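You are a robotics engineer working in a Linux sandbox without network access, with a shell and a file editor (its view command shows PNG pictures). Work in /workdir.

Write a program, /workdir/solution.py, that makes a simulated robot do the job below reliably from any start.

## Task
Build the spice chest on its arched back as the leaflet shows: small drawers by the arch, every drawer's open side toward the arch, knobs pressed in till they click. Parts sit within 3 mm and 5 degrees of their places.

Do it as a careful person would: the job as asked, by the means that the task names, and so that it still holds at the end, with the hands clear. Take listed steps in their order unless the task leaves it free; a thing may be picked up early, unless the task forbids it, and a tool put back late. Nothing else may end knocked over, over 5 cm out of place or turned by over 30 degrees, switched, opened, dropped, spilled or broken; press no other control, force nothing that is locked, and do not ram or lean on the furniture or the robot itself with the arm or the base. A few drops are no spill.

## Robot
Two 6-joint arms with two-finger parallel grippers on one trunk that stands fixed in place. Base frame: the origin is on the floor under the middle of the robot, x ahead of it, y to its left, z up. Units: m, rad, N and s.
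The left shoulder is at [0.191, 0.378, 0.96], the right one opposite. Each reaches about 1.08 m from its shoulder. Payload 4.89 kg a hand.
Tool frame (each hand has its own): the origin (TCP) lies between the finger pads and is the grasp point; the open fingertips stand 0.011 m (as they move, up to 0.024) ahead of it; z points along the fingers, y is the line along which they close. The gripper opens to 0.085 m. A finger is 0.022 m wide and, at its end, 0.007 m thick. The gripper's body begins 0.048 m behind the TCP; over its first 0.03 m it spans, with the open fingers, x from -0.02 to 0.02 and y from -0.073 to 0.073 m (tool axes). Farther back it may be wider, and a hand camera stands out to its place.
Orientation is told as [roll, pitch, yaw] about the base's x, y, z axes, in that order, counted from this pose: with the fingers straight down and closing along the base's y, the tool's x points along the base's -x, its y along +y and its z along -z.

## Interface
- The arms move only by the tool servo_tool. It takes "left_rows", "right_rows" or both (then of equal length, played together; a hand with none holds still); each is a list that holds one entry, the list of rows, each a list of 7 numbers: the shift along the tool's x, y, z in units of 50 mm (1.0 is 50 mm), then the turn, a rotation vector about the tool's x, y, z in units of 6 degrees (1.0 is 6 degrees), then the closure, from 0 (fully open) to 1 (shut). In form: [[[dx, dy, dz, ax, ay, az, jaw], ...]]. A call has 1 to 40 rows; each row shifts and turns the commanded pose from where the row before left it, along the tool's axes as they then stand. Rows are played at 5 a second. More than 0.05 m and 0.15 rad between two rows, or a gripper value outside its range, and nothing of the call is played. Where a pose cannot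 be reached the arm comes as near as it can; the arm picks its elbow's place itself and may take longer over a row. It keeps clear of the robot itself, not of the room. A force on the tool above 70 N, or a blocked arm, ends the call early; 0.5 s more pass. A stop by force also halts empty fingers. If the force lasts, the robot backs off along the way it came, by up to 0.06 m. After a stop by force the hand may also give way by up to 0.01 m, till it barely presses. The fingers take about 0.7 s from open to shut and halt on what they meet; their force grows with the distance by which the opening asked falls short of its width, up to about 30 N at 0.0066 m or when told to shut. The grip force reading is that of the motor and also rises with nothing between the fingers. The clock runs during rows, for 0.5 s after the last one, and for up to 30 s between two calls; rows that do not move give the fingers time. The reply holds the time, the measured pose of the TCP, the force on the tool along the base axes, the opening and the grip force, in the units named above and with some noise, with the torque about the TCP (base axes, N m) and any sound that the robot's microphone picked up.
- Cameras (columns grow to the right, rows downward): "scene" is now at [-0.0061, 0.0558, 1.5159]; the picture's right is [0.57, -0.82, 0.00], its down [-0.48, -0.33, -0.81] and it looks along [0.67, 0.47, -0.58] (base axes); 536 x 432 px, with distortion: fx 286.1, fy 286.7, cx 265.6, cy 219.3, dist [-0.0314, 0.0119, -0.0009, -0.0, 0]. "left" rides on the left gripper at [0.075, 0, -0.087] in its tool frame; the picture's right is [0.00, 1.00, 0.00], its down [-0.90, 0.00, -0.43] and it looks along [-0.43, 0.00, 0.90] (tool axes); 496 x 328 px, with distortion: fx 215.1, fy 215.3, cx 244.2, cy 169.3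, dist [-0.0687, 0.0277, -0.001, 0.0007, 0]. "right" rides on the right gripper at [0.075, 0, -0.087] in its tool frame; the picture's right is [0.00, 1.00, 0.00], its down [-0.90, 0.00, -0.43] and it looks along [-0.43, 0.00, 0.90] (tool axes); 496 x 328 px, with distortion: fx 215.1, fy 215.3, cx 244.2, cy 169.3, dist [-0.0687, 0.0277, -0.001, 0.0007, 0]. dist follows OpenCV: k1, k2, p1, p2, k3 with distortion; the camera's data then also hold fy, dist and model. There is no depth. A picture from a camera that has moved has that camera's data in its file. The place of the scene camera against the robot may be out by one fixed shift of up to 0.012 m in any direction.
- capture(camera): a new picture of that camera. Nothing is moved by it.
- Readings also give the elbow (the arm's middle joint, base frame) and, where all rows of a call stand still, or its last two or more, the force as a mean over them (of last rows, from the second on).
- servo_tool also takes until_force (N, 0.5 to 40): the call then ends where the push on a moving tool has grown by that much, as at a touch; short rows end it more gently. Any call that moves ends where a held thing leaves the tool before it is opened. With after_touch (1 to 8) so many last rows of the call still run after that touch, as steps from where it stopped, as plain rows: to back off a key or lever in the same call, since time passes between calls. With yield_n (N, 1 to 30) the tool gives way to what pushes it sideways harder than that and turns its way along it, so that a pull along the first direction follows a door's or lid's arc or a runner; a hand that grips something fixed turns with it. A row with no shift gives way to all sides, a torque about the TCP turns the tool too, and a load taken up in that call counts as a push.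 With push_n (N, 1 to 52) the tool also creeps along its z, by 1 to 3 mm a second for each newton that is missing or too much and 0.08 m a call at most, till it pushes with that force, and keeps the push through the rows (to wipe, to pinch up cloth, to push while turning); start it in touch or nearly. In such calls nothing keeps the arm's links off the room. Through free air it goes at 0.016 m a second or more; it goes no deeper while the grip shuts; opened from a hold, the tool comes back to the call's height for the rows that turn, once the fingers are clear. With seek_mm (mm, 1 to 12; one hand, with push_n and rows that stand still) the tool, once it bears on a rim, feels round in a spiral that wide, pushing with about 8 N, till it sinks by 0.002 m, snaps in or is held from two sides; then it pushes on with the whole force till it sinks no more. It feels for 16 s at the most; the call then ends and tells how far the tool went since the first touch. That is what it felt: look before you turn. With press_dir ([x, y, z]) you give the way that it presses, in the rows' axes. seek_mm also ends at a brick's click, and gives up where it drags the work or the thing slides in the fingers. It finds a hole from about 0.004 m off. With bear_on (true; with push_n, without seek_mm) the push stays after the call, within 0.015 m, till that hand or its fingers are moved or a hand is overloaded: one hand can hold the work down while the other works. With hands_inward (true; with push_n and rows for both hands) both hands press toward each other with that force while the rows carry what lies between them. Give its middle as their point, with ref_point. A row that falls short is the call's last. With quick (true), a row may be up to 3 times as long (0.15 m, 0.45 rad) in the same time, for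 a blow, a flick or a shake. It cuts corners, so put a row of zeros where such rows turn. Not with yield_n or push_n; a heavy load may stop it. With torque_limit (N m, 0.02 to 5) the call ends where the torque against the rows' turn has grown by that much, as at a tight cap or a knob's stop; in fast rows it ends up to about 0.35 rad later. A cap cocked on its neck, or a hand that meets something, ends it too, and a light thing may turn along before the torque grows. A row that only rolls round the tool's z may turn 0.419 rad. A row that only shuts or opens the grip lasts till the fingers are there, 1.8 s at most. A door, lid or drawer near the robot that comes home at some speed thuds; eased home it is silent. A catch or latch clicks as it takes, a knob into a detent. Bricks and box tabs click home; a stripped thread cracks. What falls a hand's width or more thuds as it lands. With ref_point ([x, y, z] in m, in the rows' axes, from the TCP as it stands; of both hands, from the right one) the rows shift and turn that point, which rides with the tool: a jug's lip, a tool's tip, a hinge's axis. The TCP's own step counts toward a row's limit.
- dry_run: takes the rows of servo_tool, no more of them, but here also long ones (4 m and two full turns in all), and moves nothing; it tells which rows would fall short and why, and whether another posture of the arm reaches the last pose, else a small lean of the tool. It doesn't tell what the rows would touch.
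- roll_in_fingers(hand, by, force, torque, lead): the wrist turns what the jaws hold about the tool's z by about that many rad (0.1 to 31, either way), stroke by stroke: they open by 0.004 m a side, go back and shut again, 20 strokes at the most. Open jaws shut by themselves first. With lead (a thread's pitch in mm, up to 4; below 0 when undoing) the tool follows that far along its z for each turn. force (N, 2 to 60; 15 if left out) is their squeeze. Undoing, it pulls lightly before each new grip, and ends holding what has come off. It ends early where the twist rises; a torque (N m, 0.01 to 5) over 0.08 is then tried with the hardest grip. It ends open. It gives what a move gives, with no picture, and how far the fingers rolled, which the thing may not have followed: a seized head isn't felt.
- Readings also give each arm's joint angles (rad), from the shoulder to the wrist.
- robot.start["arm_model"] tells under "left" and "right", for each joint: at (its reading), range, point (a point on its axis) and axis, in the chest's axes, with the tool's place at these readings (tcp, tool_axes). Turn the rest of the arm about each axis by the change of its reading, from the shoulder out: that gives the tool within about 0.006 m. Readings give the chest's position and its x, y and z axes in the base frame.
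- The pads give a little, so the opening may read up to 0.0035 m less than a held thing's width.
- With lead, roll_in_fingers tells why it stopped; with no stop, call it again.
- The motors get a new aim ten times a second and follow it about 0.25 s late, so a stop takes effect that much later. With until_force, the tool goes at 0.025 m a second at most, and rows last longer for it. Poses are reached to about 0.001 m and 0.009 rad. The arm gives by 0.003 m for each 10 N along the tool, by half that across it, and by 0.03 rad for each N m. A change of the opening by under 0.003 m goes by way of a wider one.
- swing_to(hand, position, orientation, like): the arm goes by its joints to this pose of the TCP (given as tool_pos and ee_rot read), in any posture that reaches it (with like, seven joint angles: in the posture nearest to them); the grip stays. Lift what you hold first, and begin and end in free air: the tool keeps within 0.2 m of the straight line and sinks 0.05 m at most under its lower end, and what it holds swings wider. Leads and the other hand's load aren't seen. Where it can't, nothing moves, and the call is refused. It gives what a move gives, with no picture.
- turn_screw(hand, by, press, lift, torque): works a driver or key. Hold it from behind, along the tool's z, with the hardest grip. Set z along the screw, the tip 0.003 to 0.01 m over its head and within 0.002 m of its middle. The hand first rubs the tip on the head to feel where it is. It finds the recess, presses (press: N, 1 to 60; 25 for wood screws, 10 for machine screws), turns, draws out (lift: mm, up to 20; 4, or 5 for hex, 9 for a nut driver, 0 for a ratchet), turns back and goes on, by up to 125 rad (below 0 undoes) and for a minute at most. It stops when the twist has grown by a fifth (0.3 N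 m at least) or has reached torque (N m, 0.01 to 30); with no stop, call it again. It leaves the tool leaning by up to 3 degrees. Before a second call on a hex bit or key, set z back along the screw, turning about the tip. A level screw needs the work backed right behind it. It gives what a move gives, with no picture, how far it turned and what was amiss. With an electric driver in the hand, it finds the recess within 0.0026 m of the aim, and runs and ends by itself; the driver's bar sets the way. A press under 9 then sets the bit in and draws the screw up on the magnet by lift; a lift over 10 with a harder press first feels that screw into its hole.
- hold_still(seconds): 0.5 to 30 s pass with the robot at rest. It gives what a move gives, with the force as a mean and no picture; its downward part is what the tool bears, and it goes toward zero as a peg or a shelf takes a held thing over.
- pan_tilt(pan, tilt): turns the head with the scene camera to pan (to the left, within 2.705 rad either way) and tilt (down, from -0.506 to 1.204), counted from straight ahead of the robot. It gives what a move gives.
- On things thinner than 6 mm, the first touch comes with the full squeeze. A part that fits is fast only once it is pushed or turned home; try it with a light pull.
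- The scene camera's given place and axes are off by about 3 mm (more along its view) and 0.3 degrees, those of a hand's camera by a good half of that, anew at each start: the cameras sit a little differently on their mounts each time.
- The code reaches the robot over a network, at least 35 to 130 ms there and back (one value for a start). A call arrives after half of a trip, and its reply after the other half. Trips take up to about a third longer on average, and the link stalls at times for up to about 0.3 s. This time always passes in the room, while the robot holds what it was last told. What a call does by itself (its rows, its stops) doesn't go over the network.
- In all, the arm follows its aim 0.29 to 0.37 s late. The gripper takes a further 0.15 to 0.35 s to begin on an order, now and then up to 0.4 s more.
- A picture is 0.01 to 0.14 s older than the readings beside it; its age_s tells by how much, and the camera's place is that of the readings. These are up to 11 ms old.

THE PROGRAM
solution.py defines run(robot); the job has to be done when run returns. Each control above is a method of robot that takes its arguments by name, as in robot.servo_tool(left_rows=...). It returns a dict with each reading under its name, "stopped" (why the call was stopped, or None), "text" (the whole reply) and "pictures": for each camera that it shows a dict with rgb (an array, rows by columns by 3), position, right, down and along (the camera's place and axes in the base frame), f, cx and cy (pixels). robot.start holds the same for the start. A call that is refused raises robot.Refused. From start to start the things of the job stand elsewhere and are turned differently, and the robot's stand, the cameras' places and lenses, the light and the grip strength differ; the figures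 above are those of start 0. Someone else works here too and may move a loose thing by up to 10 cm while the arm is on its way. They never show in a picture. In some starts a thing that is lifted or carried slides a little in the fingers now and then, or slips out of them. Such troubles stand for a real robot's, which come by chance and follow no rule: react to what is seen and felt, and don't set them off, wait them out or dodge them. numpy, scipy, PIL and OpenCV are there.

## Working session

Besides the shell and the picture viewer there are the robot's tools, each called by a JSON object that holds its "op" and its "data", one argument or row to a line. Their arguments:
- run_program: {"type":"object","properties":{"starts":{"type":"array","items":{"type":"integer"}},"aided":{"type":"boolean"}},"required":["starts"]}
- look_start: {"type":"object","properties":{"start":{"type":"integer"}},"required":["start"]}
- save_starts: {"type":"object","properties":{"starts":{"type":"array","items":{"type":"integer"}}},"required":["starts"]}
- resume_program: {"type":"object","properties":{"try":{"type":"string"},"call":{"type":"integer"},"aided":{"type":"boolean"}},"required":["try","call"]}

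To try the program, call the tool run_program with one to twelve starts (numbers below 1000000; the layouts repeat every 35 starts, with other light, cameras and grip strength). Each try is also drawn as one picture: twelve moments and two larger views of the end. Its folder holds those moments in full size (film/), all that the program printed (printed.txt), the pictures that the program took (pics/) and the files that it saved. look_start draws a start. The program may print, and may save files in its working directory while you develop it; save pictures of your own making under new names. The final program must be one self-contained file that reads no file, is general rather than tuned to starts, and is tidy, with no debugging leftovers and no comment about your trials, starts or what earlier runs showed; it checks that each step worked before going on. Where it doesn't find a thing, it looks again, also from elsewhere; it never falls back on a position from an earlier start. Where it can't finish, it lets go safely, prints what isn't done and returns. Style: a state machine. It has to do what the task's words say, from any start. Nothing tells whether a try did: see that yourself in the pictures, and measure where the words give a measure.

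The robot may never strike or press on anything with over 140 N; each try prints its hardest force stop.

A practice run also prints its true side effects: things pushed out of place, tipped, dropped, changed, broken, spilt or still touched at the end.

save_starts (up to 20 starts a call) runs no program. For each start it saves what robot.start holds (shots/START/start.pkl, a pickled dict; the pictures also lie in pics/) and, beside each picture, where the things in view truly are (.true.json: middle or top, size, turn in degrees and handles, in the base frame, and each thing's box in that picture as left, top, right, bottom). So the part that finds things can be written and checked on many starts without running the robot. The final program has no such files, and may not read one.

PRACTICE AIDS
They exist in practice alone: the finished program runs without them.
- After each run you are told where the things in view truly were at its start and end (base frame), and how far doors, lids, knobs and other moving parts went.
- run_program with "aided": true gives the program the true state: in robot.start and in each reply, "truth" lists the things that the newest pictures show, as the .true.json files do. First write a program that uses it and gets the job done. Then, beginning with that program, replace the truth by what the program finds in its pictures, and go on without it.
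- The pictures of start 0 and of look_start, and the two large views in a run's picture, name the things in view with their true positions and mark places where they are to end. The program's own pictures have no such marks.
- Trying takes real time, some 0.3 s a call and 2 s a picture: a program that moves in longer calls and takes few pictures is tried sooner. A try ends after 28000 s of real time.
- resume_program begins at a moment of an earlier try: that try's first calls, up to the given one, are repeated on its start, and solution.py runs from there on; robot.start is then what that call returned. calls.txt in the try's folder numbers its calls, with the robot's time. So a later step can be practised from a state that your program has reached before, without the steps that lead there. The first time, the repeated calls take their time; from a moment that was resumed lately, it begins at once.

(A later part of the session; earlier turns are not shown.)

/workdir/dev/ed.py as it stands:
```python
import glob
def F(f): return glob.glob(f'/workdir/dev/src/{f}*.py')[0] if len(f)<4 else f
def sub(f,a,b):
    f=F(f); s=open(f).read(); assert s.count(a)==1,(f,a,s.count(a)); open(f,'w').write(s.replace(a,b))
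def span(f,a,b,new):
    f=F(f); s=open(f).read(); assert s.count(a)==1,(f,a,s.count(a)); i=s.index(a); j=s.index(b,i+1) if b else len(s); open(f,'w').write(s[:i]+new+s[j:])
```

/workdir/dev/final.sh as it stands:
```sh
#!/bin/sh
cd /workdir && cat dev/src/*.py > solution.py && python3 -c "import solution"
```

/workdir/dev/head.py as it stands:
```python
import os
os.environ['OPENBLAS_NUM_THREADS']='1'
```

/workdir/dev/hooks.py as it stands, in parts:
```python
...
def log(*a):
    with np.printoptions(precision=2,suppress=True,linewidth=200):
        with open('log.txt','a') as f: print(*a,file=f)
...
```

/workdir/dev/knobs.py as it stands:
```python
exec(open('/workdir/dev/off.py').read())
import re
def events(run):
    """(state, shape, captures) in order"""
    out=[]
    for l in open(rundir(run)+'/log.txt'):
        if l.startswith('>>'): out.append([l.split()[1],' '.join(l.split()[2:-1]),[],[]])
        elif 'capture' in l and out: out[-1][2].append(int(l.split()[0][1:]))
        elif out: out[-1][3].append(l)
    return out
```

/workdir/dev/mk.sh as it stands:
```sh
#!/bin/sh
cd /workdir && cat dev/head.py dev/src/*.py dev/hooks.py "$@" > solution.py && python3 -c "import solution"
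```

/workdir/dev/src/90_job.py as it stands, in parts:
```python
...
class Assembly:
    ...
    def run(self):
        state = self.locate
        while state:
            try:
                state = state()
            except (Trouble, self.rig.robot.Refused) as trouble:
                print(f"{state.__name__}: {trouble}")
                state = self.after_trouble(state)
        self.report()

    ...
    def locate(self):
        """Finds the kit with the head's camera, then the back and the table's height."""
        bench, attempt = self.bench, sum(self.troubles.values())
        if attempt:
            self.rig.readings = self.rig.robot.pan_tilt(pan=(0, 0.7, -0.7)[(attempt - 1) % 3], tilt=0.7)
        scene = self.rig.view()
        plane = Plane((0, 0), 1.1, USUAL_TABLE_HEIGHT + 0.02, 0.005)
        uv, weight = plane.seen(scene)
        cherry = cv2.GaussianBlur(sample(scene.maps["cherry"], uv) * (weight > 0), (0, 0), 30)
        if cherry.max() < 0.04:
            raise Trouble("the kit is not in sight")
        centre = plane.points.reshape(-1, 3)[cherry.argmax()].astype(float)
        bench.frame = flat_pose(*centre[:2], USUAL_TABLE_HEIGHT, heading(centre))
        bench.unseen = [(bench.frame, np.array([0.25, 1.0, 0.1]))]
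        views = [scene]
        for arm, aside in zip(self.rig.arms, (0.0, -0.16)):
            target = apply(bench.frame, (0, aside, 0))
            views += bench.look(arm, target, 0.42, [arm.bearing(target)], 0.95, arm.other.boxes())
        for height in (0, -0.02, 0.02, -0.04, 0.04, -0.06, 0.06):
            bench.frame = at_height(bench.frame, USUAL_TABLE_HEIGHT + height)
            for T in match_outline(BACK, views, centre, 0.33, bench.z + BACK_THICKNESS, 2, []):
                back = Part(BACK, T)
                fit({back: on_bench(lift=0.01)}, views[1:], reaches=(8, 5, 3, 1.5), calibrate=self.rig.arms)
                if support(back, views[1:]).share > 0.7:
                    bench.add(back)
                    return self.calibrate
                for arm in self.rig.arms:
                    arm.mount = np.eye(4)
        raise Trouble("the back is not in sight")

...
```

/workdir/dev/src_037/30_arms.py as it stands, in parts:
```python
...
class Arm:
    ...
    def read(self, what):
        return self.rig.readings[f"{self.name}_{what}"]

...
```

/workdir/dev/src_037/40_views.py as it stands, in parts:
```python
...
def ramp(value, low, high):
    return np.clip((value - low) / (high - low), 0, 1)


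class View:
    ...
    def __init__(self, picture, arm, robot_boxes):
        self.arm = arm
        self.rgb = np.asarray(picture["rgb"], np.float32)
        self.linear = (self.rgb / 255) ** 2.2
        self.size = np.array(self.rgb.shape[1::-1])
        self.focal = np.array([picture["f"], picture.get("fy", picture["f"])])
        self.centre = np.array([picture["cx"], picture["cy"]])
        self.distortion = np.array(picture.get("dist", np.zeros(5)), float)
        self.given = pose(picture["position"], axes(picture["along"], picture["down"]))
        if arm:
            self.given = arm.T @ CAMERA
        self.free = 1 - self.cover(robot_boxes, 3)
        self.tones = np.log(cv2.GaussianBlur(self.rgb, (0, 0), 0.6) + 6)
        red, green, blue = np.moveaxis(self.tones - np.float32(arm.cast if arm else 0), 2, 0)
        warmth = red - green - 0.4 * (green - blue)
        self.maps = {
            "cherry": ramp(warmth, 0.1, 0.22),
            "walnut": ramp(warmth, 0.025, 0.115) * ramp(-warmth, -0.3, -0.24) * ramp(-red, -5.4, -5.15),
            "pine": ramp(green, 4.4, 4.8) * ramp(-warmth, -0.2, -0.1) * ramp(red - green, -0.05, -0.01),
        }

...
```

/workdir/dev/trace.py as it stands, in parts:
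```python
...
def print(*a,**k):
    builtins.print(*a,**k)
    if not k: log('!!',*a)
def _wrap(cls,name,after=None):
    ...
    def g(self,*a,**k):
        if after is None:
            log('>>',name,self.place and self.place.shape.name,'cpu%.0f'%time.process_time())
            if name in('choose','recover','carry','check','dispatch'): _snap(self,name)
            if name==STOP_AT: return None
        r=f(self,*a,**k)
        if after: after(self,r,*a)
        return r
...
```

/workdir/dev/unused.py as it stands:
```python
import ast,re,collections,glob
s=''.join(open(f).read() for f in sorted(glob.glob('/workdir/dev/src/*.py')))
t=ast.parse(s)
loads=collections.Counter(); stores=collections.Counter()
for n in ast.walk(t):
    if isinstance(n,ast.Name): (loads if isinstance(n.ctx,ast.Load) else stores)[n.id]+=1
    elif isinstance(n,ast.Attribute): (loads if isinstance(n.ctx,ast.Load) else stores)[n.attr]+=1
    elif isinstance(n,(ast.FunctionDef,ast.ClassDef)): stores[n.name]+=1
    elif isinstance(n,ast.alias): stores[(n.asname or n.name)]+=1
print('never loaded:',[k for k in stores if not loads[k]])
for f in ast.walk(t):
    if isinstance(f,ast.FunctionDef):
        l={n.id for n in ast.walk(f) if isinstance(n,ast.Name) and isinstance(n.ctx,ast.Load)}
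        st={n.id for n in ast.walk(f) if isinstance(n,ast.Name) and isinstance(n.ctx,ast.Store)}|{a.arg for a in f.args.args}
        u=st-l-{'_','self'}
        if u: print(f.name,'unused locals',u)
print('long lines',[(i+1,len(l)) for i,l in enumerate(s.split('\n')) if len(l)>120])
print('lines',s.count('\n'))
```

```bash
cd /workdir; cat > /tmp/e.py <<'E'
exec(open('dev/ed.py').read())
sub('40','''        self.maps = {
''','''        pale = np.maximum(ramp(red - green, -0.05, -0.01), ramp(green, 5.45, 5.52))  # or too bright to show a hue
        self.maps = {
''')
sub('40','''ramp(-warmth, -0.2, -0.1) * ramp(red - green, -0.05, -0.01),''','''ramp(-warmth, -0.2, -0.1) * pale,''')
sub('90','centre, 0.33, bench.z','centre, 0.4, bench.z')
sub('90','''            except (Trouble, self.rig.robot.Refused) as trouble:
''','''            except Exception as trouble:  # whatever went wrong, the hands have to end up safe
''')
E
python3 /tmp/e.py; python3 - <<'E'
s=open('/workdir/dev/trace.py').read()
s=s.replace("        r=f(self,*a,**k)\n","        try: r=f(self,*a,**k)\n        except Trouble: raise\n        except Exception:\n            log(traceback.format_exc()); builtins.print('EXCEPTION'); raise\n",1)
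open('/workdir/dev/trace.py','w').write(s)
E
cat dev/ev_survey.py; sh dev/final.sh; python3 dev/unused.py
```

```text
"""replays identify on the recorded survey views; compares with the truth"""
exec(open('/workdir/dev/knobs.py').read())
NAME={SIDE:'chest side',PLAIN:'plain',GROOVED:'grooved',SHELF:'chest shelf',DIVIDER:'chest divider',WIDE:'wide',SMALL:'small',KNOB:'walnut',BLOCK:'zzz'}
YAW={SIDE:-90,GROOVED:180,SHELF:0,WIDE:0,SMALL:0}
def sil(p,vs,bl):
    a=[]
    for v in vs:
        P,uv,n,inw=visible_edges(p,v,bl)
        if len(P): a+=list(zip(sample(v.maps['walnut'],uv+2*inw[:,None]*n),sample(v.maps['walnut'],uv-3*inw[:,None]*n)))
    return np.mean(a,0)
def one(run):
    rng=np.random.default_rng(int(os.environ.get('J',0))); t0=time.time(); rig=open_run(run); ev=[e for e in events(run) if e[0]=='survey' and e[2]]
    if not ev: return ''
    vs=[getview(rig,n) for n in ev[0][2][:12]]; b=getbench(rig,vs[0]); truth={}
    for v in vs:
        for t in v.d['truth'] or (): truth[tuple(t['centre'])]=t
    for k in range(3,len(vs)+1,3):
        A=0;B=0
        for v in vs[k-3:k]:
            d=v.given[:3,:3]@CAMERA[:3,:3].T@CLEAR_SIGHT; M=np.eye(3)-np.outer(d,d); A=A+M; B=B+M@v.eye
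        identify(b,vs[:k],np.linalg.solve(A,B)+rng.uniform(-1,1,3)*(1,1,0)*.02*('J' in os.environ),.22,True)
        class J: bench=b
        if not b.rack: Assembly.note_rack(J)
    o=[]
    for p in b.parts[1:]:
        ts=[t for t in truth.values() if t['name'].startswith(NAME[p.shape])]
        if not ts: continue
        t=min(ts,key=lambda t:norm(t['centre']-p.p)); e=norm((t['centre']-p.p)*(1,1,.5))*1e3; bad=''
        if p.shape in YAW and abs(wrap(heading(p.T[:3,0])-np.radians(t['yaw']+YAW[p.shape])))>.1: bad='YAW'
        if p.shape is not KNOB and p.T[2,2]<0: bad+='UP'
        if p.shape is KNOB and os.environ.get('K'): o.append('%s%.2f/%d(%.1f-%.1f)'%('F'*int(e>5)+'l'*int(p.T[2,2]<.5)+'s'*int(p.p[2]>.76),*support(p,closest(vs,p.p),b.others(p)+b.rack),*sil(p,closest(vs,p.p),b.others(p)+b.rack)))
        if e>2.4 or (bad and p.certainty>2) or (p.certainty<4 and p.shape not in DRAWERS): o.append(f'{p.shape.name[:5]} e{e:.1f} c{p.certainty:.0f} {bad}{show(p.T) if e>9 else str()};')
    return f"{run[1:]} {len(vs)}v miss[{' '.join(s.name[:6]+str(n) for s,n in b.missing.items())}] {' '.join(o)} {time.time()-t0:.0f}s"
if __name__=='__main__':
    import multiprocessing as mp
    cv2.setNumThreads(1)
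    for r in mp.Pool(2).imap(one,[os.path.basename(a) for a in sys.argv[1:]]): print(r,flush=True)
never loaded: ['_']
match_silhouette unused locals {'score'}
edges_from unused locals {'eye'}
consider unused locals {'best', 'seen'}
long lines []
lines 2431
```

```bash
cd /workdir; sh dev/mk.sh dev/trace.py; cp -r dev/src dev/src_038
```

```text
(no output)
```

{"op": "run_program", "data": {
  "starts": [133,141,145,146,147,148,149,150,151,152,153,154]
}}

```text
start 133: the program ran to its end; ended at 798 s after 441 calls; force stops 0; side effects: none; picture: runs/041_start133/film.png
truly, at the start (base frame, m): arched chest back middle [0.78, 0.045, 0.75], turned -90.0 degrees; chest side middle [0.655, 0.312, 0.781], turned -180.0 degrees; chest side middle [0.7, 0.312, 0.781], turned -180.0 degrees; plain dovetailed board middle [0.745, 0.312, 0.781], turned -90.0 degrees; grooved dovetailed board middle [0.79, 0.312, 0.781], turned -90.0 degrees; chest shelf board middle [0.835, 0.312, 0.781], turned -90.0 degrees; chest divider middle [0.88, 0.357, 0.781], turned 0.0 degrees; chest divider middle [0.88, 0.267, 0.781], turned 0.0 degrees; wide spice drawer middle [0.67, -0.251, 0.775], turned -91.0 degrees; small spice drawer middle [0.636, 0.006, 0.775], turned -73.0 degrees; small spice drawer middle [0.763, -0.219, 0.775], turned -31.0 degrees; small spice drawer middle [0.698, -0.398, 0.775], turned 95.0 degrees; walnut drawer knob middle [0.935, -0.161, 0.755], turned 51.0 degrees; walnut drawer knob middle [0.845, -0.175, 0.767], turned -91.0 degrees; walnut drawer knob middle [0.906, -0.225, 0.755], turned -124.0 degrees; walnut drawer knob middle [0.859, -0.33, 0.755], turned 103.0 degrees
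truly, at the end (base frame, m): arched chest back middle [0.781, 0.044, 0.75], turned -90.0 degrees; chest side middle [0.764, -0.057, 0.784], turned 90.0 degrees; chest side middle [0.763, 0.144, 0.784], turned -90.0 degrees; plain dovetailed board middle [0.702, 0.043, 0.784], turned 90.0 degrees; grooved dovetailed board middle [0.826, 0.044, 0.784], turned -90.0 degrees; chest shelf board middle [0.764, 0.044, 0.784], turned -90.0 degrees; chest divider middle [0.794, 0.077, 0.784], turned -90.0 degrees; chest divider middle [0.795, 0.011, 0.784], turned 90.0 degrees; wide spice drawer middle [0.734, 0.043, 0.784], turned -90.0 degrees; small spice drawer middle [0.794, 0.109, 0.784], turned -89.0 degrees; small spice drawer middle [0.795, 0.044, 0.784], turned -89.0 degrees; small spice drawer middle [0.795, -0.021, 0.784], turned -89.0 degrees; walnut drawer knob middle [0.734, 0.043, 0.824], turned 53.0 degrees; walnut drawer knob middle [0.794, 0.109, 0.824], turned -114.0 degrees; walnut drawer knob middle [0.795, 0.044, 0.824], turned -123.0 degrees; walnut drawer knob middle [0.795, -0.021, 0.824], turned 101.0 degrees
The spice chest is built.

start 141: the program ran to its end; ended at 880 s after 488 calls; force stops 0; side effects: none; picture: runs/041_start141/film.png
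truly, at the start (base frame, m): arched chest back middle [0.89, -0.028, 0.75], turned -93.0 degrees; chest side middle [0.705, 0.212, 0.781], turned -180.0 degrees; chest side middle [0.75, 0.212, 0.781], turned -180.0 degrees; plain dovetailed board middle [0.795, 0.212, 0.781], turned -90.0 degrees; grooved dovetailed board middle [0.84, 0.212, 0.781], turned -90.0 degrees; chest shelf board middle [0.885, 0.212, 0.781], turned -90.0 degrees; chest divider middle [0.93, 0.257, 0.781], turned 0.0 degrees; chest divider middle [0.93, 0.167, 0.781], turned 0.0 degrees; wide spice drawer middle [0.697, -0.328, 0.775], turned -98.0 degrees; small spice drawer middle [0.694, -0.13, 0.775], turned -69.0 degrees; small spice drawer middle [0.863, -0.188, 0.775], turned -81.0 degrees; small spice drawer middle [0.698, -0.508, 0.775], turned -95.0 degrees; walnut drawer knob middle [0.991, -0.241, 0.755], turned -110.0 degrees; walnut drawer knob middle [0.953, -0.273, 0.755], turned -77.0 degrees; walnut drawer knob middle [0.859, -0.381, 0.755], turned -34.0 degrees; walnut drawer knob middle [0.936, -0.426, 0.755], turned -75.0 degrees
truly, at the end (base frame, m): arched chest back middle [0.745, -0.029, 0.75], turned -94.0 degrees; chest side middle [0.72, -0.127, 0.784], turned 85.0 degrees; chest side middle [0.736, 0.072, 0.784], turned -94.0 degrees; plain dovetailed board middle [0.666, -0.023, 0.784], turned -95.0 degrees; grooved dovetailed board middle [0.79, -0.032, 0.784], turned -95.0 degrees; chest shelf board middle [0.728, -0.027, 0.784], turned -94.0 degrees; chest divider middle [0.761, 0.003, 0.784], turned -94.0 degrees; chest divider middle [0.755, -0.062, 0.784], turned 86.0 degrees; wide spice drawer middle [0.697, -0.026, 0.784], turned -94.0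 degrees; small spice drawer middle [0.753, -0.096, 0.784], turned -95.0 degrees; small spice drawer middle [0.759, -0.029, 0.784], turned -94.0 degrees; small spice drawer middle [0.765, 0.036, 0.784], turned -95.0 degrees; walnut drawer knob middle [0.697, -0.026, 0.824], turned -114.0 degrees; walnut drawer knob middle [0.759, -0.029, 0.824], turned -83.0 degrees; walnut drawer knob middle [0.765, 0.036, 0.824], turned -37.0 degrees; walnut drawer knob middle [0.753, -0.096, 0.824], turned -80.0 degrees
The spice chest is built.

start 145: the program ran to its end; ended at 848 s after 458 calls; force stops 0; side effects: none; picture: runs/041_start145/film.png
truly, at the start (base frame, m): arched chest back middle [0.847, -0.048, 0.75], turned -107.0 degrees; chest side middle [0.655, 0.212, 0.781], turned -180.0 degrees; chest side middle [0.7, 0.212, 0.781], turned -180.0 degrees; plain dovetailed board middle [0.745, 0.212, 0.781], turned -90.0 degrees; grooved dovetailed board middle [0.79, 0.212, 0.781], turned -90.0 degrees; chest shelf board middle [0.835, 0.212, 0.781], turned -90.0 degrees; chest divider middle [0.88, 0.257, 0.781], turned 0.0 degrees; chest divider middle [0.88, 0.167, 0.781], turned 0.0 degrees; wide spice drawer middle [0.652, -0.294, 0.775], turned 85.0 degrees; small spice drawer middle [0.738, -0.224, 0.775], turned -101.0 degrees; small spice drawer middle [0.759, -0.328, 0.775], turned 37.0 degrees; small spice drawer middle [0.792, -0.502, 0.775], turned -67.0 degrees; walnut drawer knob middle [0.839, -0.243, 0.767], turned -89.0 degrees; walnut drawer knob middle [0.923, -0.278, 0.755], turned -89.0 degrees; walnut drawer knob middle [0.901, -0.335, 0.755], turned 170.0 degrees; walnut drawer knob middle [0.894, -0.462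, 0.755], turned 43.0 degrees
truly, at the end (base frame, m): arched chest back middle [0.744, -0.047, 0.75], turned -107.0 degrees; chest side middle [0.698, -0.137, 0.784], turned 73.0 degrees; chest side middle [0.757, 0.054, 0.784], turned -107.0 degrees; plain dovetailed board middle [0.668, -0.023, 0.784], turned -107.0 degrees; grooved dovetailed board middle [0.787, -0.06, 0.784], turned -107.0 degrees; chest shelf board middle [0.728, -0.042, 0.784], turned -107.0 degrees; chest divider middle [0.767, -0.019, 0.784], turned -107.0 degrees; chest divider middle [0.748, -0.082, 0.784], turned 73.0 degrees; wide spice drawer middle [0.699, -0.032, 0.784], turned -107.0 degrees; small spice drawer middle [0.777, 0.012, 0.784], turned -107.0 degrees; small spice drawer middle [0.738, -0.113, 0.784], turned -108.0 degrees; small spice drawer middle [0.758, -0.05, 0.784], turned -107.0 degrees; walnut drawer knob middle [0.777, 0.012, 0.824], turned -85.0 degrees; walnut drawer knob middle [0.699, -0.032, 0.824], turned -85.0 degrees; walnut drawer knob middle [0.758, -0.05, 0.824], turned 175.0 degrees; walnut drawer knob middle [0.738, -0.113, 0.824], turned 50.0 degrees
The spice chest is built.

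start 146: the program ran to its end; ended at 890 s after 527 calls; force stops 0; side effects: none; picture: runs/041_start146/film.png
truly, at the start (base frame, m): arched chest back middle [0.752, -0.041, 0.75], turned -103.0 degrees; chest side middle [0.655, 0.212, 0.781], turned -180.0 degrees; chest side middle [0.7, 0.212, 0.781], turned -180.0 degrees; plain dovetailed board middle [0.745, 0.212, 0.781], turned -90.0 degrees; grooved dovetailed board middle [0.79, 0.212, 0.781], turned -90.0 degrees; chest shelf board middle [0.835, 0.212, 0.781], turned -90.0 degrees; chest divider middle [0.88, 0.257, 0.781], turned 0.0 degrees; chest divider middle [0.88, 0.167, 0.781], turned 0.0 degrees; wide spice drawer middle [0.655, -0.287, 0.775], turned -98.0 degrees; small spice drawer middle [0.743, -0.214, 0.775], turned -95.0 degrees; small spice drawer middle [0.741, -0.328, 0.775], turned 82.0 degrees; small spice drawer middle [0.736, -0.478, 0.775], turned 20.0 degrees; walnut drawer knob middle [0.912, -0.21, 0.755], turned -114.0 degrees; walnut drawer knob middle [0.807, -0.276, 0.748], turned 113.0 degrees; walnut drawer knob middle [0.965, -0.346, 0.755], turned 39.0 degrees; walnut drawer knob middle [0.924, -0.441, 0.755], turned -42.0 degrees
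truly, at the end (base frame, m): arched chest back middle [0.751, -0.045, 0.75], turned -104.0 degrees; chest side middle [0.711, -0.138, 0.784], turned 76.0 degrees; chest side middle [0.758, 0.056, 0.784], turned -104.0 degrees; plain dovetailed board middle [0.673, -0.026, 0.784], turned -104.0 degrees; grooved dovetailed board middle [0.795, -0.055, 0.784], turned -104.0 degrees; chest shelf board middle [0.734, -0.04, 0.784], turned -103.0 degrees; chest divider middle [0.772, -0.016, 0.784], turned 76.0 degrees; chest divider middle [0.757, -0.079, 0.784], turned -104.0 degrees; wide spice drawer middle [0.705, -0.033, 0.784], turned -104.0 degrees; small spice drawer middle [0.765, -0.048, 0.784], turned -103.0 degrees; small spice drawer middle [0.749, -0.111, 0.784], turned -103.0 degrees; small spice drawer middle [0.779, 0.016, 0.784], turned -104.0 degrees; walnut drawer knob middle [0.749, -0.111, 0.824], turned -105.0 degrees; walnut drawer knob middle [0.779, 0.016, 0.824], turned 46.0 degrees; walnut drawer knob middle [0.705, -0.033, 0.824], turned 47.0 degrees; walnut drawer knob middle [0.765, -0.048, 0.824], turned -32.0 degrees
enter: the side does not find its way in
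The spice chest is built.

start 147: the program ran to its end; ended at 840 s after 478 calls; force stops 0; side effects: none; picture: runs/041_start147/film.png
truly, at the start (base frame, m): arched chest back middle [0.828, -0.03, 0.75], turned -179.0 degrees; chest side middle [0.655, 0.212, 0.781], turned -180.0 degrees; chest side middle [0.7, 0.212, 0.781], turned -180.0 degrees; plain dovetailed board middle [0.745, 0.212, 0.781], turned -90.0 degrees; grooved dovetailed board middle [0.79, 0.212, 0.781], turned -90.0 degrees; chest shelf board middle [0.835, 0.212, 0.781], turned -90.0 degrees; chest divider middle [0.88, 0.257, 0.781], turned 0.0 degrees; chest divider middle [0.88, 0.167, 0.781], turned 0.0 degrees; wide spice drawer middle [0.658, -0.28, 0.775], turned 72.0 degrees; small spice drawer middle [0.774, -0.209, 0.775], turned 38.0 degrees; small spice drawer middle [0.765, -0.333, 0.775], turned 68.0 degrees; small spice drawer middle [0.777, -0.438, 0.775], turned -156.0 degrees; walnut drawer knob middle [0.897, -0.241, 0.755], turned 107.0 degrees; walnut drawer knob middle [0.9, -0.288, 0.755], turned 105.0 degrees; walnut drawer knob middle [0.892, -0.338, 0.755], turned 71.0 degrees; walnut drawer knob middle [0.903, -0.382, 0.748], turned -92.0 degrees
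truly, at the end (base frame, m): arched chest back middle [0.739, -0.03, 0.75], turned -179.0 degrees; chest side middle [0.639, -0.015, 0.784], turned 1.0 degrees; chest side middle [0.839, -0.011, 0.784], turned -179.0 degrees; plain dovetailed board middle [0.738, 0.049, 0.784], turned -179.0 degrees; grooved dovetailed board middle [0.74, -0.075, 0.784], turned -179.0 degrees; chest shelf board middle [0.739, -0.013, 0.784], turned -179.0 degrees; chest divider middle [0.773, -0.042, 0.784], turned -178.0 degrees; chest divider middle [0.707, -0.044, 0.784], turned 1.0 degrees; wide spice drawer middle [0.739, 0.018, 0.784], turned -179.0 degrees; small spice drawer middle [0.675, -0.044, 0.784], turned -179.0 degrees; small spice drawer middle [0.806, -0.042, 0.784], turned -179.0 degrees; small spice drawer middle [0.741, -0.043, 0.784], turned -178.0 degrees; walnut drawer knob middle [0.675, -0.044, 0.824], turned 109.0 degrees; walnut drawer knob middle [0.741, -0.043, 0.824], turned 105.0 degrees; walnut drawer knob middle [0.806, -0.042, 0.824], turned 72.0 degrees; walnut drawer knob middle [0.739, 0.018, 0.824], turned 12.0 degrees
The spice chest is built.

start 148: the program ran to its end; ended at 843 s after 497 calls; force stops 0; side effects: none; picture: runs/041_start148/film.png
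truly, at the start (base frame, m): arched chest back middle [0.828, 0.04, 0.75], turned -99.0 degrees; chest side middle [0.705, 0.312, 0.781], turned -180.0 degrees; chest side middle [0.75, 0.312, 0.781], turned -180.0 degrees; plain dovetailed board middle [0.795, 0.312, 0.781], turned -90.0 degrees; grooved dovetailed board middle [0.84, 0.312, 0.781], turned -90.0 degrees; chest shelf board middle [0.885, 0.312, 0.781], turned -90.0 degrees; chest divider middle [0.93, 0.357, 0.781], turned 0.0 degrees; chest divider middle [0.93, 0.267, 0.781], turned 0.0 degrees; wide spice drawer middle [0.698, -0.242, 0.775], turned -87.0 degrees; small spice drawer middle [0.8, -0.137, 0.775], turned -121.0 degrees; small spice drawer middle [0.783, -0.24, 0.775], turned -103.0 degrees; small spice drawer middle [0.824, -0.352, 0.775], turned -129.0 degrees; walnut drawer knob middle [1.004, -0.173, 0.755], turned -115.0 degrees; walnut drawer knob middle [0.895, -0.172, 0.767], turned -85.0 degrees; walnut drawer knob middle [0.947, -0.208, 0.748], turned -103.0 degrees; walnut drawer knob middle [0.952, -0.285, 0.755], turned 167.0 degrees
truly, at the end (base frame, m): arched chest back middle [0.782, 0.052, 0.75], turned -98.0 degrees; chest side middle [0.751, -0.044, 0.784], turned 81.0 degrees; chest side middle [0.781, 0.154, 0.784], turned -99.0 degrees; plain dovetailed board middle [0.704, 0.064, 0.784], turned 82.0 degrees; grooved dovetailed board middle [0.828, 0.046, 0.784], turned -99.0 degrees; chest shelf board middle [0.766, 0.055, 0.784], turned -98.0 degrees; chest divider middle [0.801, 0.083, 0.784], turned -98.0 degrees; chest divider middle [0.791, 0.018, 0.784], turned 81.0 degrees; wide spice drawer middle [0.736, 0.059, 0.784], turned -98.0 degrees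; small spice drawer middle [0.788, -0.014, 0.784], turned -98.0 degrees; small spice drawer middle [0.805, 0.115, 0.784], turned -99.0 degrees; small spice drawer middle [0.796, 0.052, 0.784], turned -98.0 degrees; walnut drawer knob middle [0.796, 0.052, 0.824], turned -123.0 degrees; walnut drawer knob middle [0.805, 0.115, 0.824], turned -93.0 degrees; walnut drawer knob middle [0.736, 0.059, 0.824], turned -154.0 degrees; walnut drawer knob middle [0.788, -0.014, 0.824], turned 158.0 degrees
The spice chest is built.

start 149: the program ran to its end; ended at 968 s after 501 calls; force stops 0; side effects: none; picture: runs/041_start149/film.png
truly, at the start (base frame, m): arched chest back middle [0.832, -0.044, 0.75], turned -104.0 degrees; chest side middle [0.655, 0.212, 0.781], turned -180.0 degrees; chest side middle [0.7, 0.212, 0.781], turned -180.0 degrees; plain dovetailed board middle [0.745, 0.212, 0.781], turned -90.0 degrees; grooved dovetailed board middle [0.79, 0.212, 0.781], turned -90.0 degrees; chest shelf board middle [0.835, 0.212, 0.781], turned -90.0 degrees; chest divider middle [0.88, 0.257, 0.781], turned 0.0 degrees; chest divider middle [0.88, 0.167, 0.781], turned 0.0 degrees; wide spice drawer middle [0.662, -0.259, 0.775], turned -88.0 degrees; small spice drawer middle [0.824, -0.259, 0.775], turned -75.0 degrees; small spice drawer middle [0.765, -0.353, 0.775], turned 169.0 degrees; small spice drawer middle [0.703, -0.459, 0.775], turned 151.0 degrees; walnut drawer knob middle [0.896, -0.241, 0.767], turned -86.0 degrees; walnut drawer knob middle [0.94, -0.289, 0.755], turned 164.0 degrees; walnut drawer knob middle [0.857, -0.321, 0.748], turned 159.0 degrees; walnut drawer knob middle [0.9, -0.46, 0.755],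 turned -150.0 degrees
truly, at the end (base frame, m): arched chest back middle [0.756, -0.044, 0.75], turned -104.0 degrees; chest side middle [0.715, -0.136, 0.784], turned 76.0 degrees; chest side middle [0.764, 0.058, 0.784], turned -104.0 degrees; plain dovetailed board middle [0.679, -0.025, 0.784], turned -104.0 degrees; grooved dovetailed board middle [0.8, -0.055, 0.784], turned -104.0 degrees; chest shelf board middle [0.739, -0.039, 0.784], turned -104.0 degrees; chest divider middle [0.777, -0.015, 0.784], turned -104.0 degrees; chest divider middle [0.761, -0.079, 0.784], turned 76.0 degrees; wide spice drawer middle [0.71, -0.032, 0.784], turned -104.0 degrees; small spice drawer middle [0.754, -0.11, 0.784], turned -105.0 degrees; small spice drawer middle [0.77, -0.047, 0.784], turned -104.0 degrees; small spice drawer middle [0.784, 0.017, 0.784], turned -104.0 degrees; walnut drawer knob middle [0.754, -0.11, 0.824], turned -77.0 degrees; walnut drawer knob middle [0.71, -0.032, 0.824], turned 173.0 degrees; walnut drawer knob middle [0.784, 0.017, 0.824], turned 111.0 degrees; walnut drawer knob middle [0.77, -0.047, 0.824], turned -138.0 degrees
carry: the right arm stopped in row 8 (right hand): the held thing left the tool; the commanded pose is now the measured one
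pick: the fingers did not close on the small drawer
carry: the right arm stopped in row 10 (right hand): the held thing left the tool; the commanded pose is now the measured one
The spice chest is built.

start 150: the program ran to its end; ended at 859 s after 460 calls; force stops 0; side effects: none; picture: runs/041_start150/film.png
truly, at the start (base frame, m): arched chest back middle [0.813, 0.072, 0.75], turned -82.0 degrees; chest side middle [0.705, 0.312, 0.781], turned -180.0 degrees; chest side middle [0.75, 0.312, 0.781], turned -180.0 degrees; plain dovetailed board middle [0.795, 0.312, 0.781], turned -90.0 degrees; grooved dovetailed board middle [0.84, 0.312, 0.781], turned -90.0 degrees; chest shelf board middle [0.885, 0.312, 0.781], turned -90.0 degrees; chest divider middle [0.93, 0.357, 0.781], turned 0.0 degrees; chest divider middle [0.93, 0.267, 0.781], turned 0.0 degrees; wide spice drawer middle [0.697, -0.217, 0.775], turned -90.0 degrees; small spice drawer middle [0.807, -0.145, 0.775], turned -84.0 degrees; small spice drawer middle [0.795, -0.282, 0.775], turned -53.0 degrees; small spice drawer middle [0.83, -0.377, 0.775], turned -146.0 degrees; walnut drawer knob middle [0.962, -0.15, 0.755], turned -73.0 degrees; walnut drawer knob middle [0.886, -0.142, 0.767], turned -91.0 degrees; walnut drawer knob middle [0.964, -0.237, 0.755], turned -76.0 degrees; walnut drawer knob middle [0.958, -0.362, 0.755], turned 157.0 degrees
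truly, at the end (base frame, m): arched chest back middle [0.752, 0.056, 0.75], turned -83.0 degrees; chest side middle [0.747, -0.045, 0.784], turned 97.0 degrees; chest side middle [0.723, 0.153, 0.784], turned -83.0 degrees; plain dovetailed board middle [0.673, 0.047, 0.784], turned -83.0 degrees; grooved dovetailed board middle [0.797, 0.062, 0.784], turned -83.0 degrees; chest shelf board middle [0.735, 0.054, 0.784], turned -83.0 degrees; chest divider middle [0.762, 0.09, 0.784], turned -83.0 degrees; chest divider middle [0.77, 0.025, 0.784], turned -83.0 degrees; wide spice drawer middle [0.704, 0.05, 0.784], turned -83.0 degrees; small spice drawer middle [0.774, -0.008, 0.784], turned -83.0 degrees; small spice drawer middle [0.757, 0.122, 0.784], turned -83.0 degrees; small spice drawer middle [0.765, 0.058, 0.784], turned -83.0 degrees; walnut drawer knob middle [0.765, 0.058, 0.824], turned -67.0 degrees; walnut drawer knob middle [0.757, 0.122, 0.824], turned -85.0 degrees; walnut drawer knob middle [0.704, 0.05, 0.824], turned -69.0 degrees; walnut drawer knob middle [0.774, -0.008, 0.824], turned 164.0 degrees
carry: the right arm stopped in row 10 (right hand): the held thing left the tool; the commanded pose is now the measured one
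The spice chest is built.

start 151: the program ran to its end; ended at 837 s after 451 calls; force stops 0; side effects: none; picture: runs/041_start151/film.png
truly, at the start (base frame, m): arched chest back middle [0.83, 0.011, 0.75], turned -72.0 degrees; chest side middle [0.655, 0.262, 0.781], turned -180.0 degrees; chest side middle [0.7, 0.262, 0.781], turned -180.0 degrees; plain dovetailed board middle [0.745, 0.262, 0.781], turned -90.0 degrees; grooved dovetailed board middle [0.79, 0.262, 0.781], turned -90.0 degrees; chest shelf board middle [0.835, 0.262, 0.781], turned -90.0 degrees; chest divider middle [0.88, 0.307, 0.781], turned 0.0 degrees; chest divider middle [0.88, 0.217, 0.781], turned 0.0 degrees; wide spice drawer middle [0.646, -0.266, 0.775], turned -95.0 degrees; small spice drawer middle [0.632, -0.119, 0.775], turned -87.0 degrees; small spice drawer middle [0.739, -0.231, 0.775], turned 106.0 degrees; small spice drawer middle [0.744, -0.347, 0.775], turned 174.0 degrees; walnut drawer knob middle [0.932, -0.18, 0.755], turned -148.0 degrees; walnut drawer knob middle [0.838, -0.195, 0.755], turned -96.0 degrees; walnut drawer knob middle [0.818, -0.271, 0.755], turned -87.0 degrees; walnut drawer knob middle [0.912, -0.391, 0.755], turned 52.0 degrees
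truly, at the end (base frame, m): arched chest back middle [0.754, -0.005, 0.75], turned -72.0 degrees; chest side middle [0.769, -0.106, 0.784], turned 108.0 degrees; chest side middle [0.707, 0.084, 0.784], turned -72.0 degrees; plain dovetailed board middle [0.679, -0.031, 0.784], turned -72.0 degrees; grooved dovetailed board middle [0.797, 0.009, 0.784], turned -72.0 degrees; chest shelf board middle [0.738, -0.011, 0.784], turned -72.0 degrees; chest divider middle [0.778, -0.032, 0.784], turned -72.0 degrees; chest divider middle [0.758, 0.03, 0.784], turned 108.0 degrees; wide spice drawer middle [0.71, -0.019, 0.784], turned -72.0 degrees; small spice drawer middle [0.748, 0.061, 0.784], turned -72.0 degrees; small spice drawer middle [0.788, -0.064, 0.784], turned -72.0 degrees; small spice drawer middle [0.768, -0.001, 0.784], turned -71.0 degrees; walnut drawer knob middle [0.768, -0.001, 0.824], turned -152.0 degrees; walnut drawer knob middle [0.748, 0.061, 0.824], turned -102.0 degrees; walnut drawer knob middle [0.71, -0.019, 0.824], turned -91.0 degrees; walnut drawer knob middle [0.788, -0.064, 0.824], turned 49.0 degrees
The spice chest is built.

start 152: the program ran to its end; ended at 981 s after 534 calls; force stops 0; side effects: none; picture: runs/041_start152/film.png
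truly, at the start (base frame, m): arched chest back middle [0.78, 0.116, 0.75], turned 179.0 degrees; chest side middle [0.655, 0.362, 0.781], turned -180.0 degrees; chest side middle [0.7, 0.362, 0.781], turned -180.0 degrees; plain dovetailed board middle [0.745, 0.362, 0.781], turned -90.0 degrees; grooved dovetailed board middle [0.79, 0.362, 0.781], turned -90.0 degrees; chest shelf board middle [0.835, 0.362, 0.781], turned -90.0 degrees; chest divider middle [0.88, 0.407, 0.781], turned 0.0 degrees; chest divider middle [0.88, 0.317, 0.781], turned 0.0 degrees; wide spice drawer middle [0.66, -0.209, 0.775], turned -80.0 degrees; small spice drawer middle [0.753, -0.033, 0.775], turned -119.0 degrees; small spice drawer middle [0.766, -0.181, 0.775], turned 87.0 degrees; small spice drawer middle [0.825, -0.363, 0.775], turned 83.0 degrees; walnut drawer knob middle [0.881, -0.097, 0.748], turned 39.0 degrees; walnut drawer knob middle [0.9, -0.148, 0.755], turned 71.0 degrees; walnut drawer knob middle [0.945, -0.174, 0.755], turned -149.0 degrees; walnut drawer knob middle [0.868, -0.259, 0.748], turned 174.0 degrees
truly, at the end (base frame, m): arched chest back middle [0.751, 0.128, 0.75], turned 179.0 degrees; chest side middle [0.651, 0.145, 0.784], turned -1.0 degrees; chest side middle [0.851, 0.143, 0.784], turned 179.0 degrees; plain dovetailed board middle [0.751, 0.206, 0.784], turned 179.0 degrees; grooved dovetailed board middle [0.75, 0.082, 0.784], turned 179.0 degrees; chest shelf board middle [0.751, 0.144, 0.784], turned 179.0 degrees; chest divider middle [0.783, 0.114, 0.784], turned -1.0 degrees; chest divider middle [0.718, 0.114, 0.784], turned 179.0 degrees; wide spice drawer middle [0.75, 0.175, 0.784], turned 179.0 degrees; small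 spice drawer middle [0.815, 0.112, 0.784], turned 179.0 degrees; small spice drawer middle [0.685, 0.115, 0.784], turned 179.0 degrees; small spice drawer middle [0.751, 0.114, 0.784], turned 180.0 degrees; walnut drawer knob middle [0.75, 0.175, 0.824], turned -13.0 degrees; walnut drawer knob middle [0.685, 0.115, 0.824], turned 69.0 degrees; walnut drawer knob middle [0.751, 0.114, 0.824], turned -149.0 degrees; walnut drawer knob middle [0.815, 0.112, 0.824], turned -102.0 degrees
pick: the knob is no longer where it was
The spice chest is built.

start 153: the program ran to its end; ended at 833 s after 468 calls; force stops 0; side effects: none; picture: runs/041_start153/film.png
truly, at the start (base frame, m): arched chest back middle [0.827, 0.027, 0.75], turned -84.0 degrees; chest side middle [0.655, 0.262, 0.781], turned -180.0 degrees; chest side middle [0.7, 0.262, 0.781], turned -180.0 degrees; plain dovetailed board middle [0.745, 0.262, 0.781], turned -90.0 degrees; grooved dovetailed board middle [0.79, 0.262, 0.781], turned -90.0 degrees; chest shelf board middle [0.835, 0.262, 0.781], turned -90.0 degrees; chest divider middle [0.88, 0.307, 0.781], turned 0.0 degrees; chest divider middle [0.88, 0.217, 0.781], turned 0.0 degrees; wide spice drawer middle [0.66, -0.3, 0.775], turned -96.0 degrees; small spice drawer middle [0.73, -0.142, 0.775], turned 158.0 degrees; small spice drawer middle [0.767, -0.227, 0.775], turned -159.0 degrees; small spice drawer middle [0.789, -0.436, 0.775], turned 155.0 degrees; walnut drawer knob middle [0.851, -0.135, 0.755], turned 24.0 degrees; walnut drawer knob middle [0.924, -0.232, 0.755], turned -173.0 degrees; walnut drawer knob middle [0.938, -0.291, 0.755], turned -83.0 degrees; walnut drawer knob middle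 [0.906, -0.33, 0.755], turned 109.0 degrees
truly, at the end (base frame, m): arched chest back middle [0.796, 0.012, 0.75], turned -84.0 degrees; chest side middle [0.789, -0.089, 0.784], turned 96.0 degrees; chest side middle [0.769, 0.11, 0.784], turned -84.0 degrees; plain dovetailed board middle [0.717, 0.004, 0.784], turned -84.0 degrees; grooved dovetailed board middle [0.841, 0.017, 0.784], turned -84.0 degrees; chest shelf board middle [0.779, 0.01, 0.784], turned -84.0 degrees; chest divider middle [0.806, 0.046, 0.784], turned -84.0 degrees; chest divider middle [0.812, -0.019, 0.784], turned 96.0 degrees; wide spice drawer middle [0.749, 0.008, 0.784], turned -84.0 degrees; small spice drawer middle [0.802, 0.079, 0.784], turned -84.0 degrees; small spice drawer middle [0.817, -0.051, 0.784], turned -84.0 degrees; small spice drawer middle [0.81, 0.014, 0.784], turned -84.0 degrees; walnut drawer knob middle [0.802, 0.079, 0.824], turned 74.0 degrees; walnut drawer knob middle [0.81, 0.014, 0.824], turned -167.0 degrees; walnut drawer knob middle [0.749, 0.008, 0.824], turned -75.0 degrees; walnut drawer knob middle [0.817, -0.051, 0.824], turned 112.0 degrees
The spice chest is built.

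start 154: the program ran to its end; ended at 907 s after 499 calls; force stops 0; side effects: none; picture: runs/041_start154/film.png
truly, at the start (base frame, m): arched chest back middle [0.787, 0.048, 0.75], turned 179.0 degrees; chest side middle [0.655, 0.262, 0.781], turned -180.0 degrees; chest side middle [0.7, 0.262, 0.781], turned -180.0 degrees; plain dovetailed board middle [0.745, 0.262, 0.781], turned -90.0 degrees; grooved dovetailed board middle [0.79, 0.262, 0.781], turned -90.0 degrees; chest shelf board middle [0.835, 0.262, 0.781], turned -90.0 degrees; chest divider middle [0.88, 0.307, 0.781], turned 0.0 degrees; chest divider middle [0.88, 0.217, 0.781], turned 0.0 degrees; wide spice drawer middle [0.652, -0.319, 0.775], turned -104.0 degrees; small spice drawer middle [0.65, -0.117, 0.775], turned -67.0 degrees; small spice drawer middle [0.778, -0.191, 0.775], turned 90.0 degrees; small spice drawer middle [0.753, -0.377, 0.775], turned -161.0 degrees; walnut drawer knob middle [0.887, -0.134, 0.755], turned 149.0 degrees; walnut drawer knob middle [0.884, -0.24, 0.748], turned 112.0 degrees; walnut drawer knob middle [0.891, -0.321, 0.748], turned 20.0 degrees; walnut drawer knob middle [0.928, -0.33, 0.755], turned -17.0 degrees
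truly, at the end (base frame, m): arched chest back middle [0.757, 0.032, 0.75], turned 179.0 degrees; chest side middle [0.658, 0.051, 0.784], turned -1.0 degrees; chest side middle [0.858, 0.047, 0.784], turned 179.0 degrees; plain dovetailed board middle [0.759, 0.111, 0.784], turned 179.0 degrees; grooved dovetailed board middle [0.757, -0.014, 0.784], turned 179.0 degrees; chest shelf board middle [0.758, 0.049, 0.784], turned 179.0 degrees; chest divider middle [0.79, 0.018, 0.784], turned 179.0 degrees; chest divider middle [0.725, 0.018, 0.784], turned 179.0 degrees; wide spice drawer middle [0.758, 0.08, 0.784], turned 179.0 degrees; small spice drawer middle [0.822, 0.018, 0.784], turned 179.0 degrees; small spice drawer middle [0.757, 0.019, 0.784], turned 179.0 degrees; small spice drawer middle [0.693, 0.02, 0.784], turned 179.0 degrees; walnut drawer knob middle [0.822, 0.018, 0.824], turned 147.0 degrees; walnut drawer knob middle [0.758, 0.08, 0.824], turned 24.0 degrees; walnut drawer knob middle [0.757, 0.019, 0.824], turned 79.0 degrees; walnut drawer knob middle [0.693, 0.02, 0.824], turned -16.0 degrees
pick: the knob is no longer where it was
The spice chest is built.
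```

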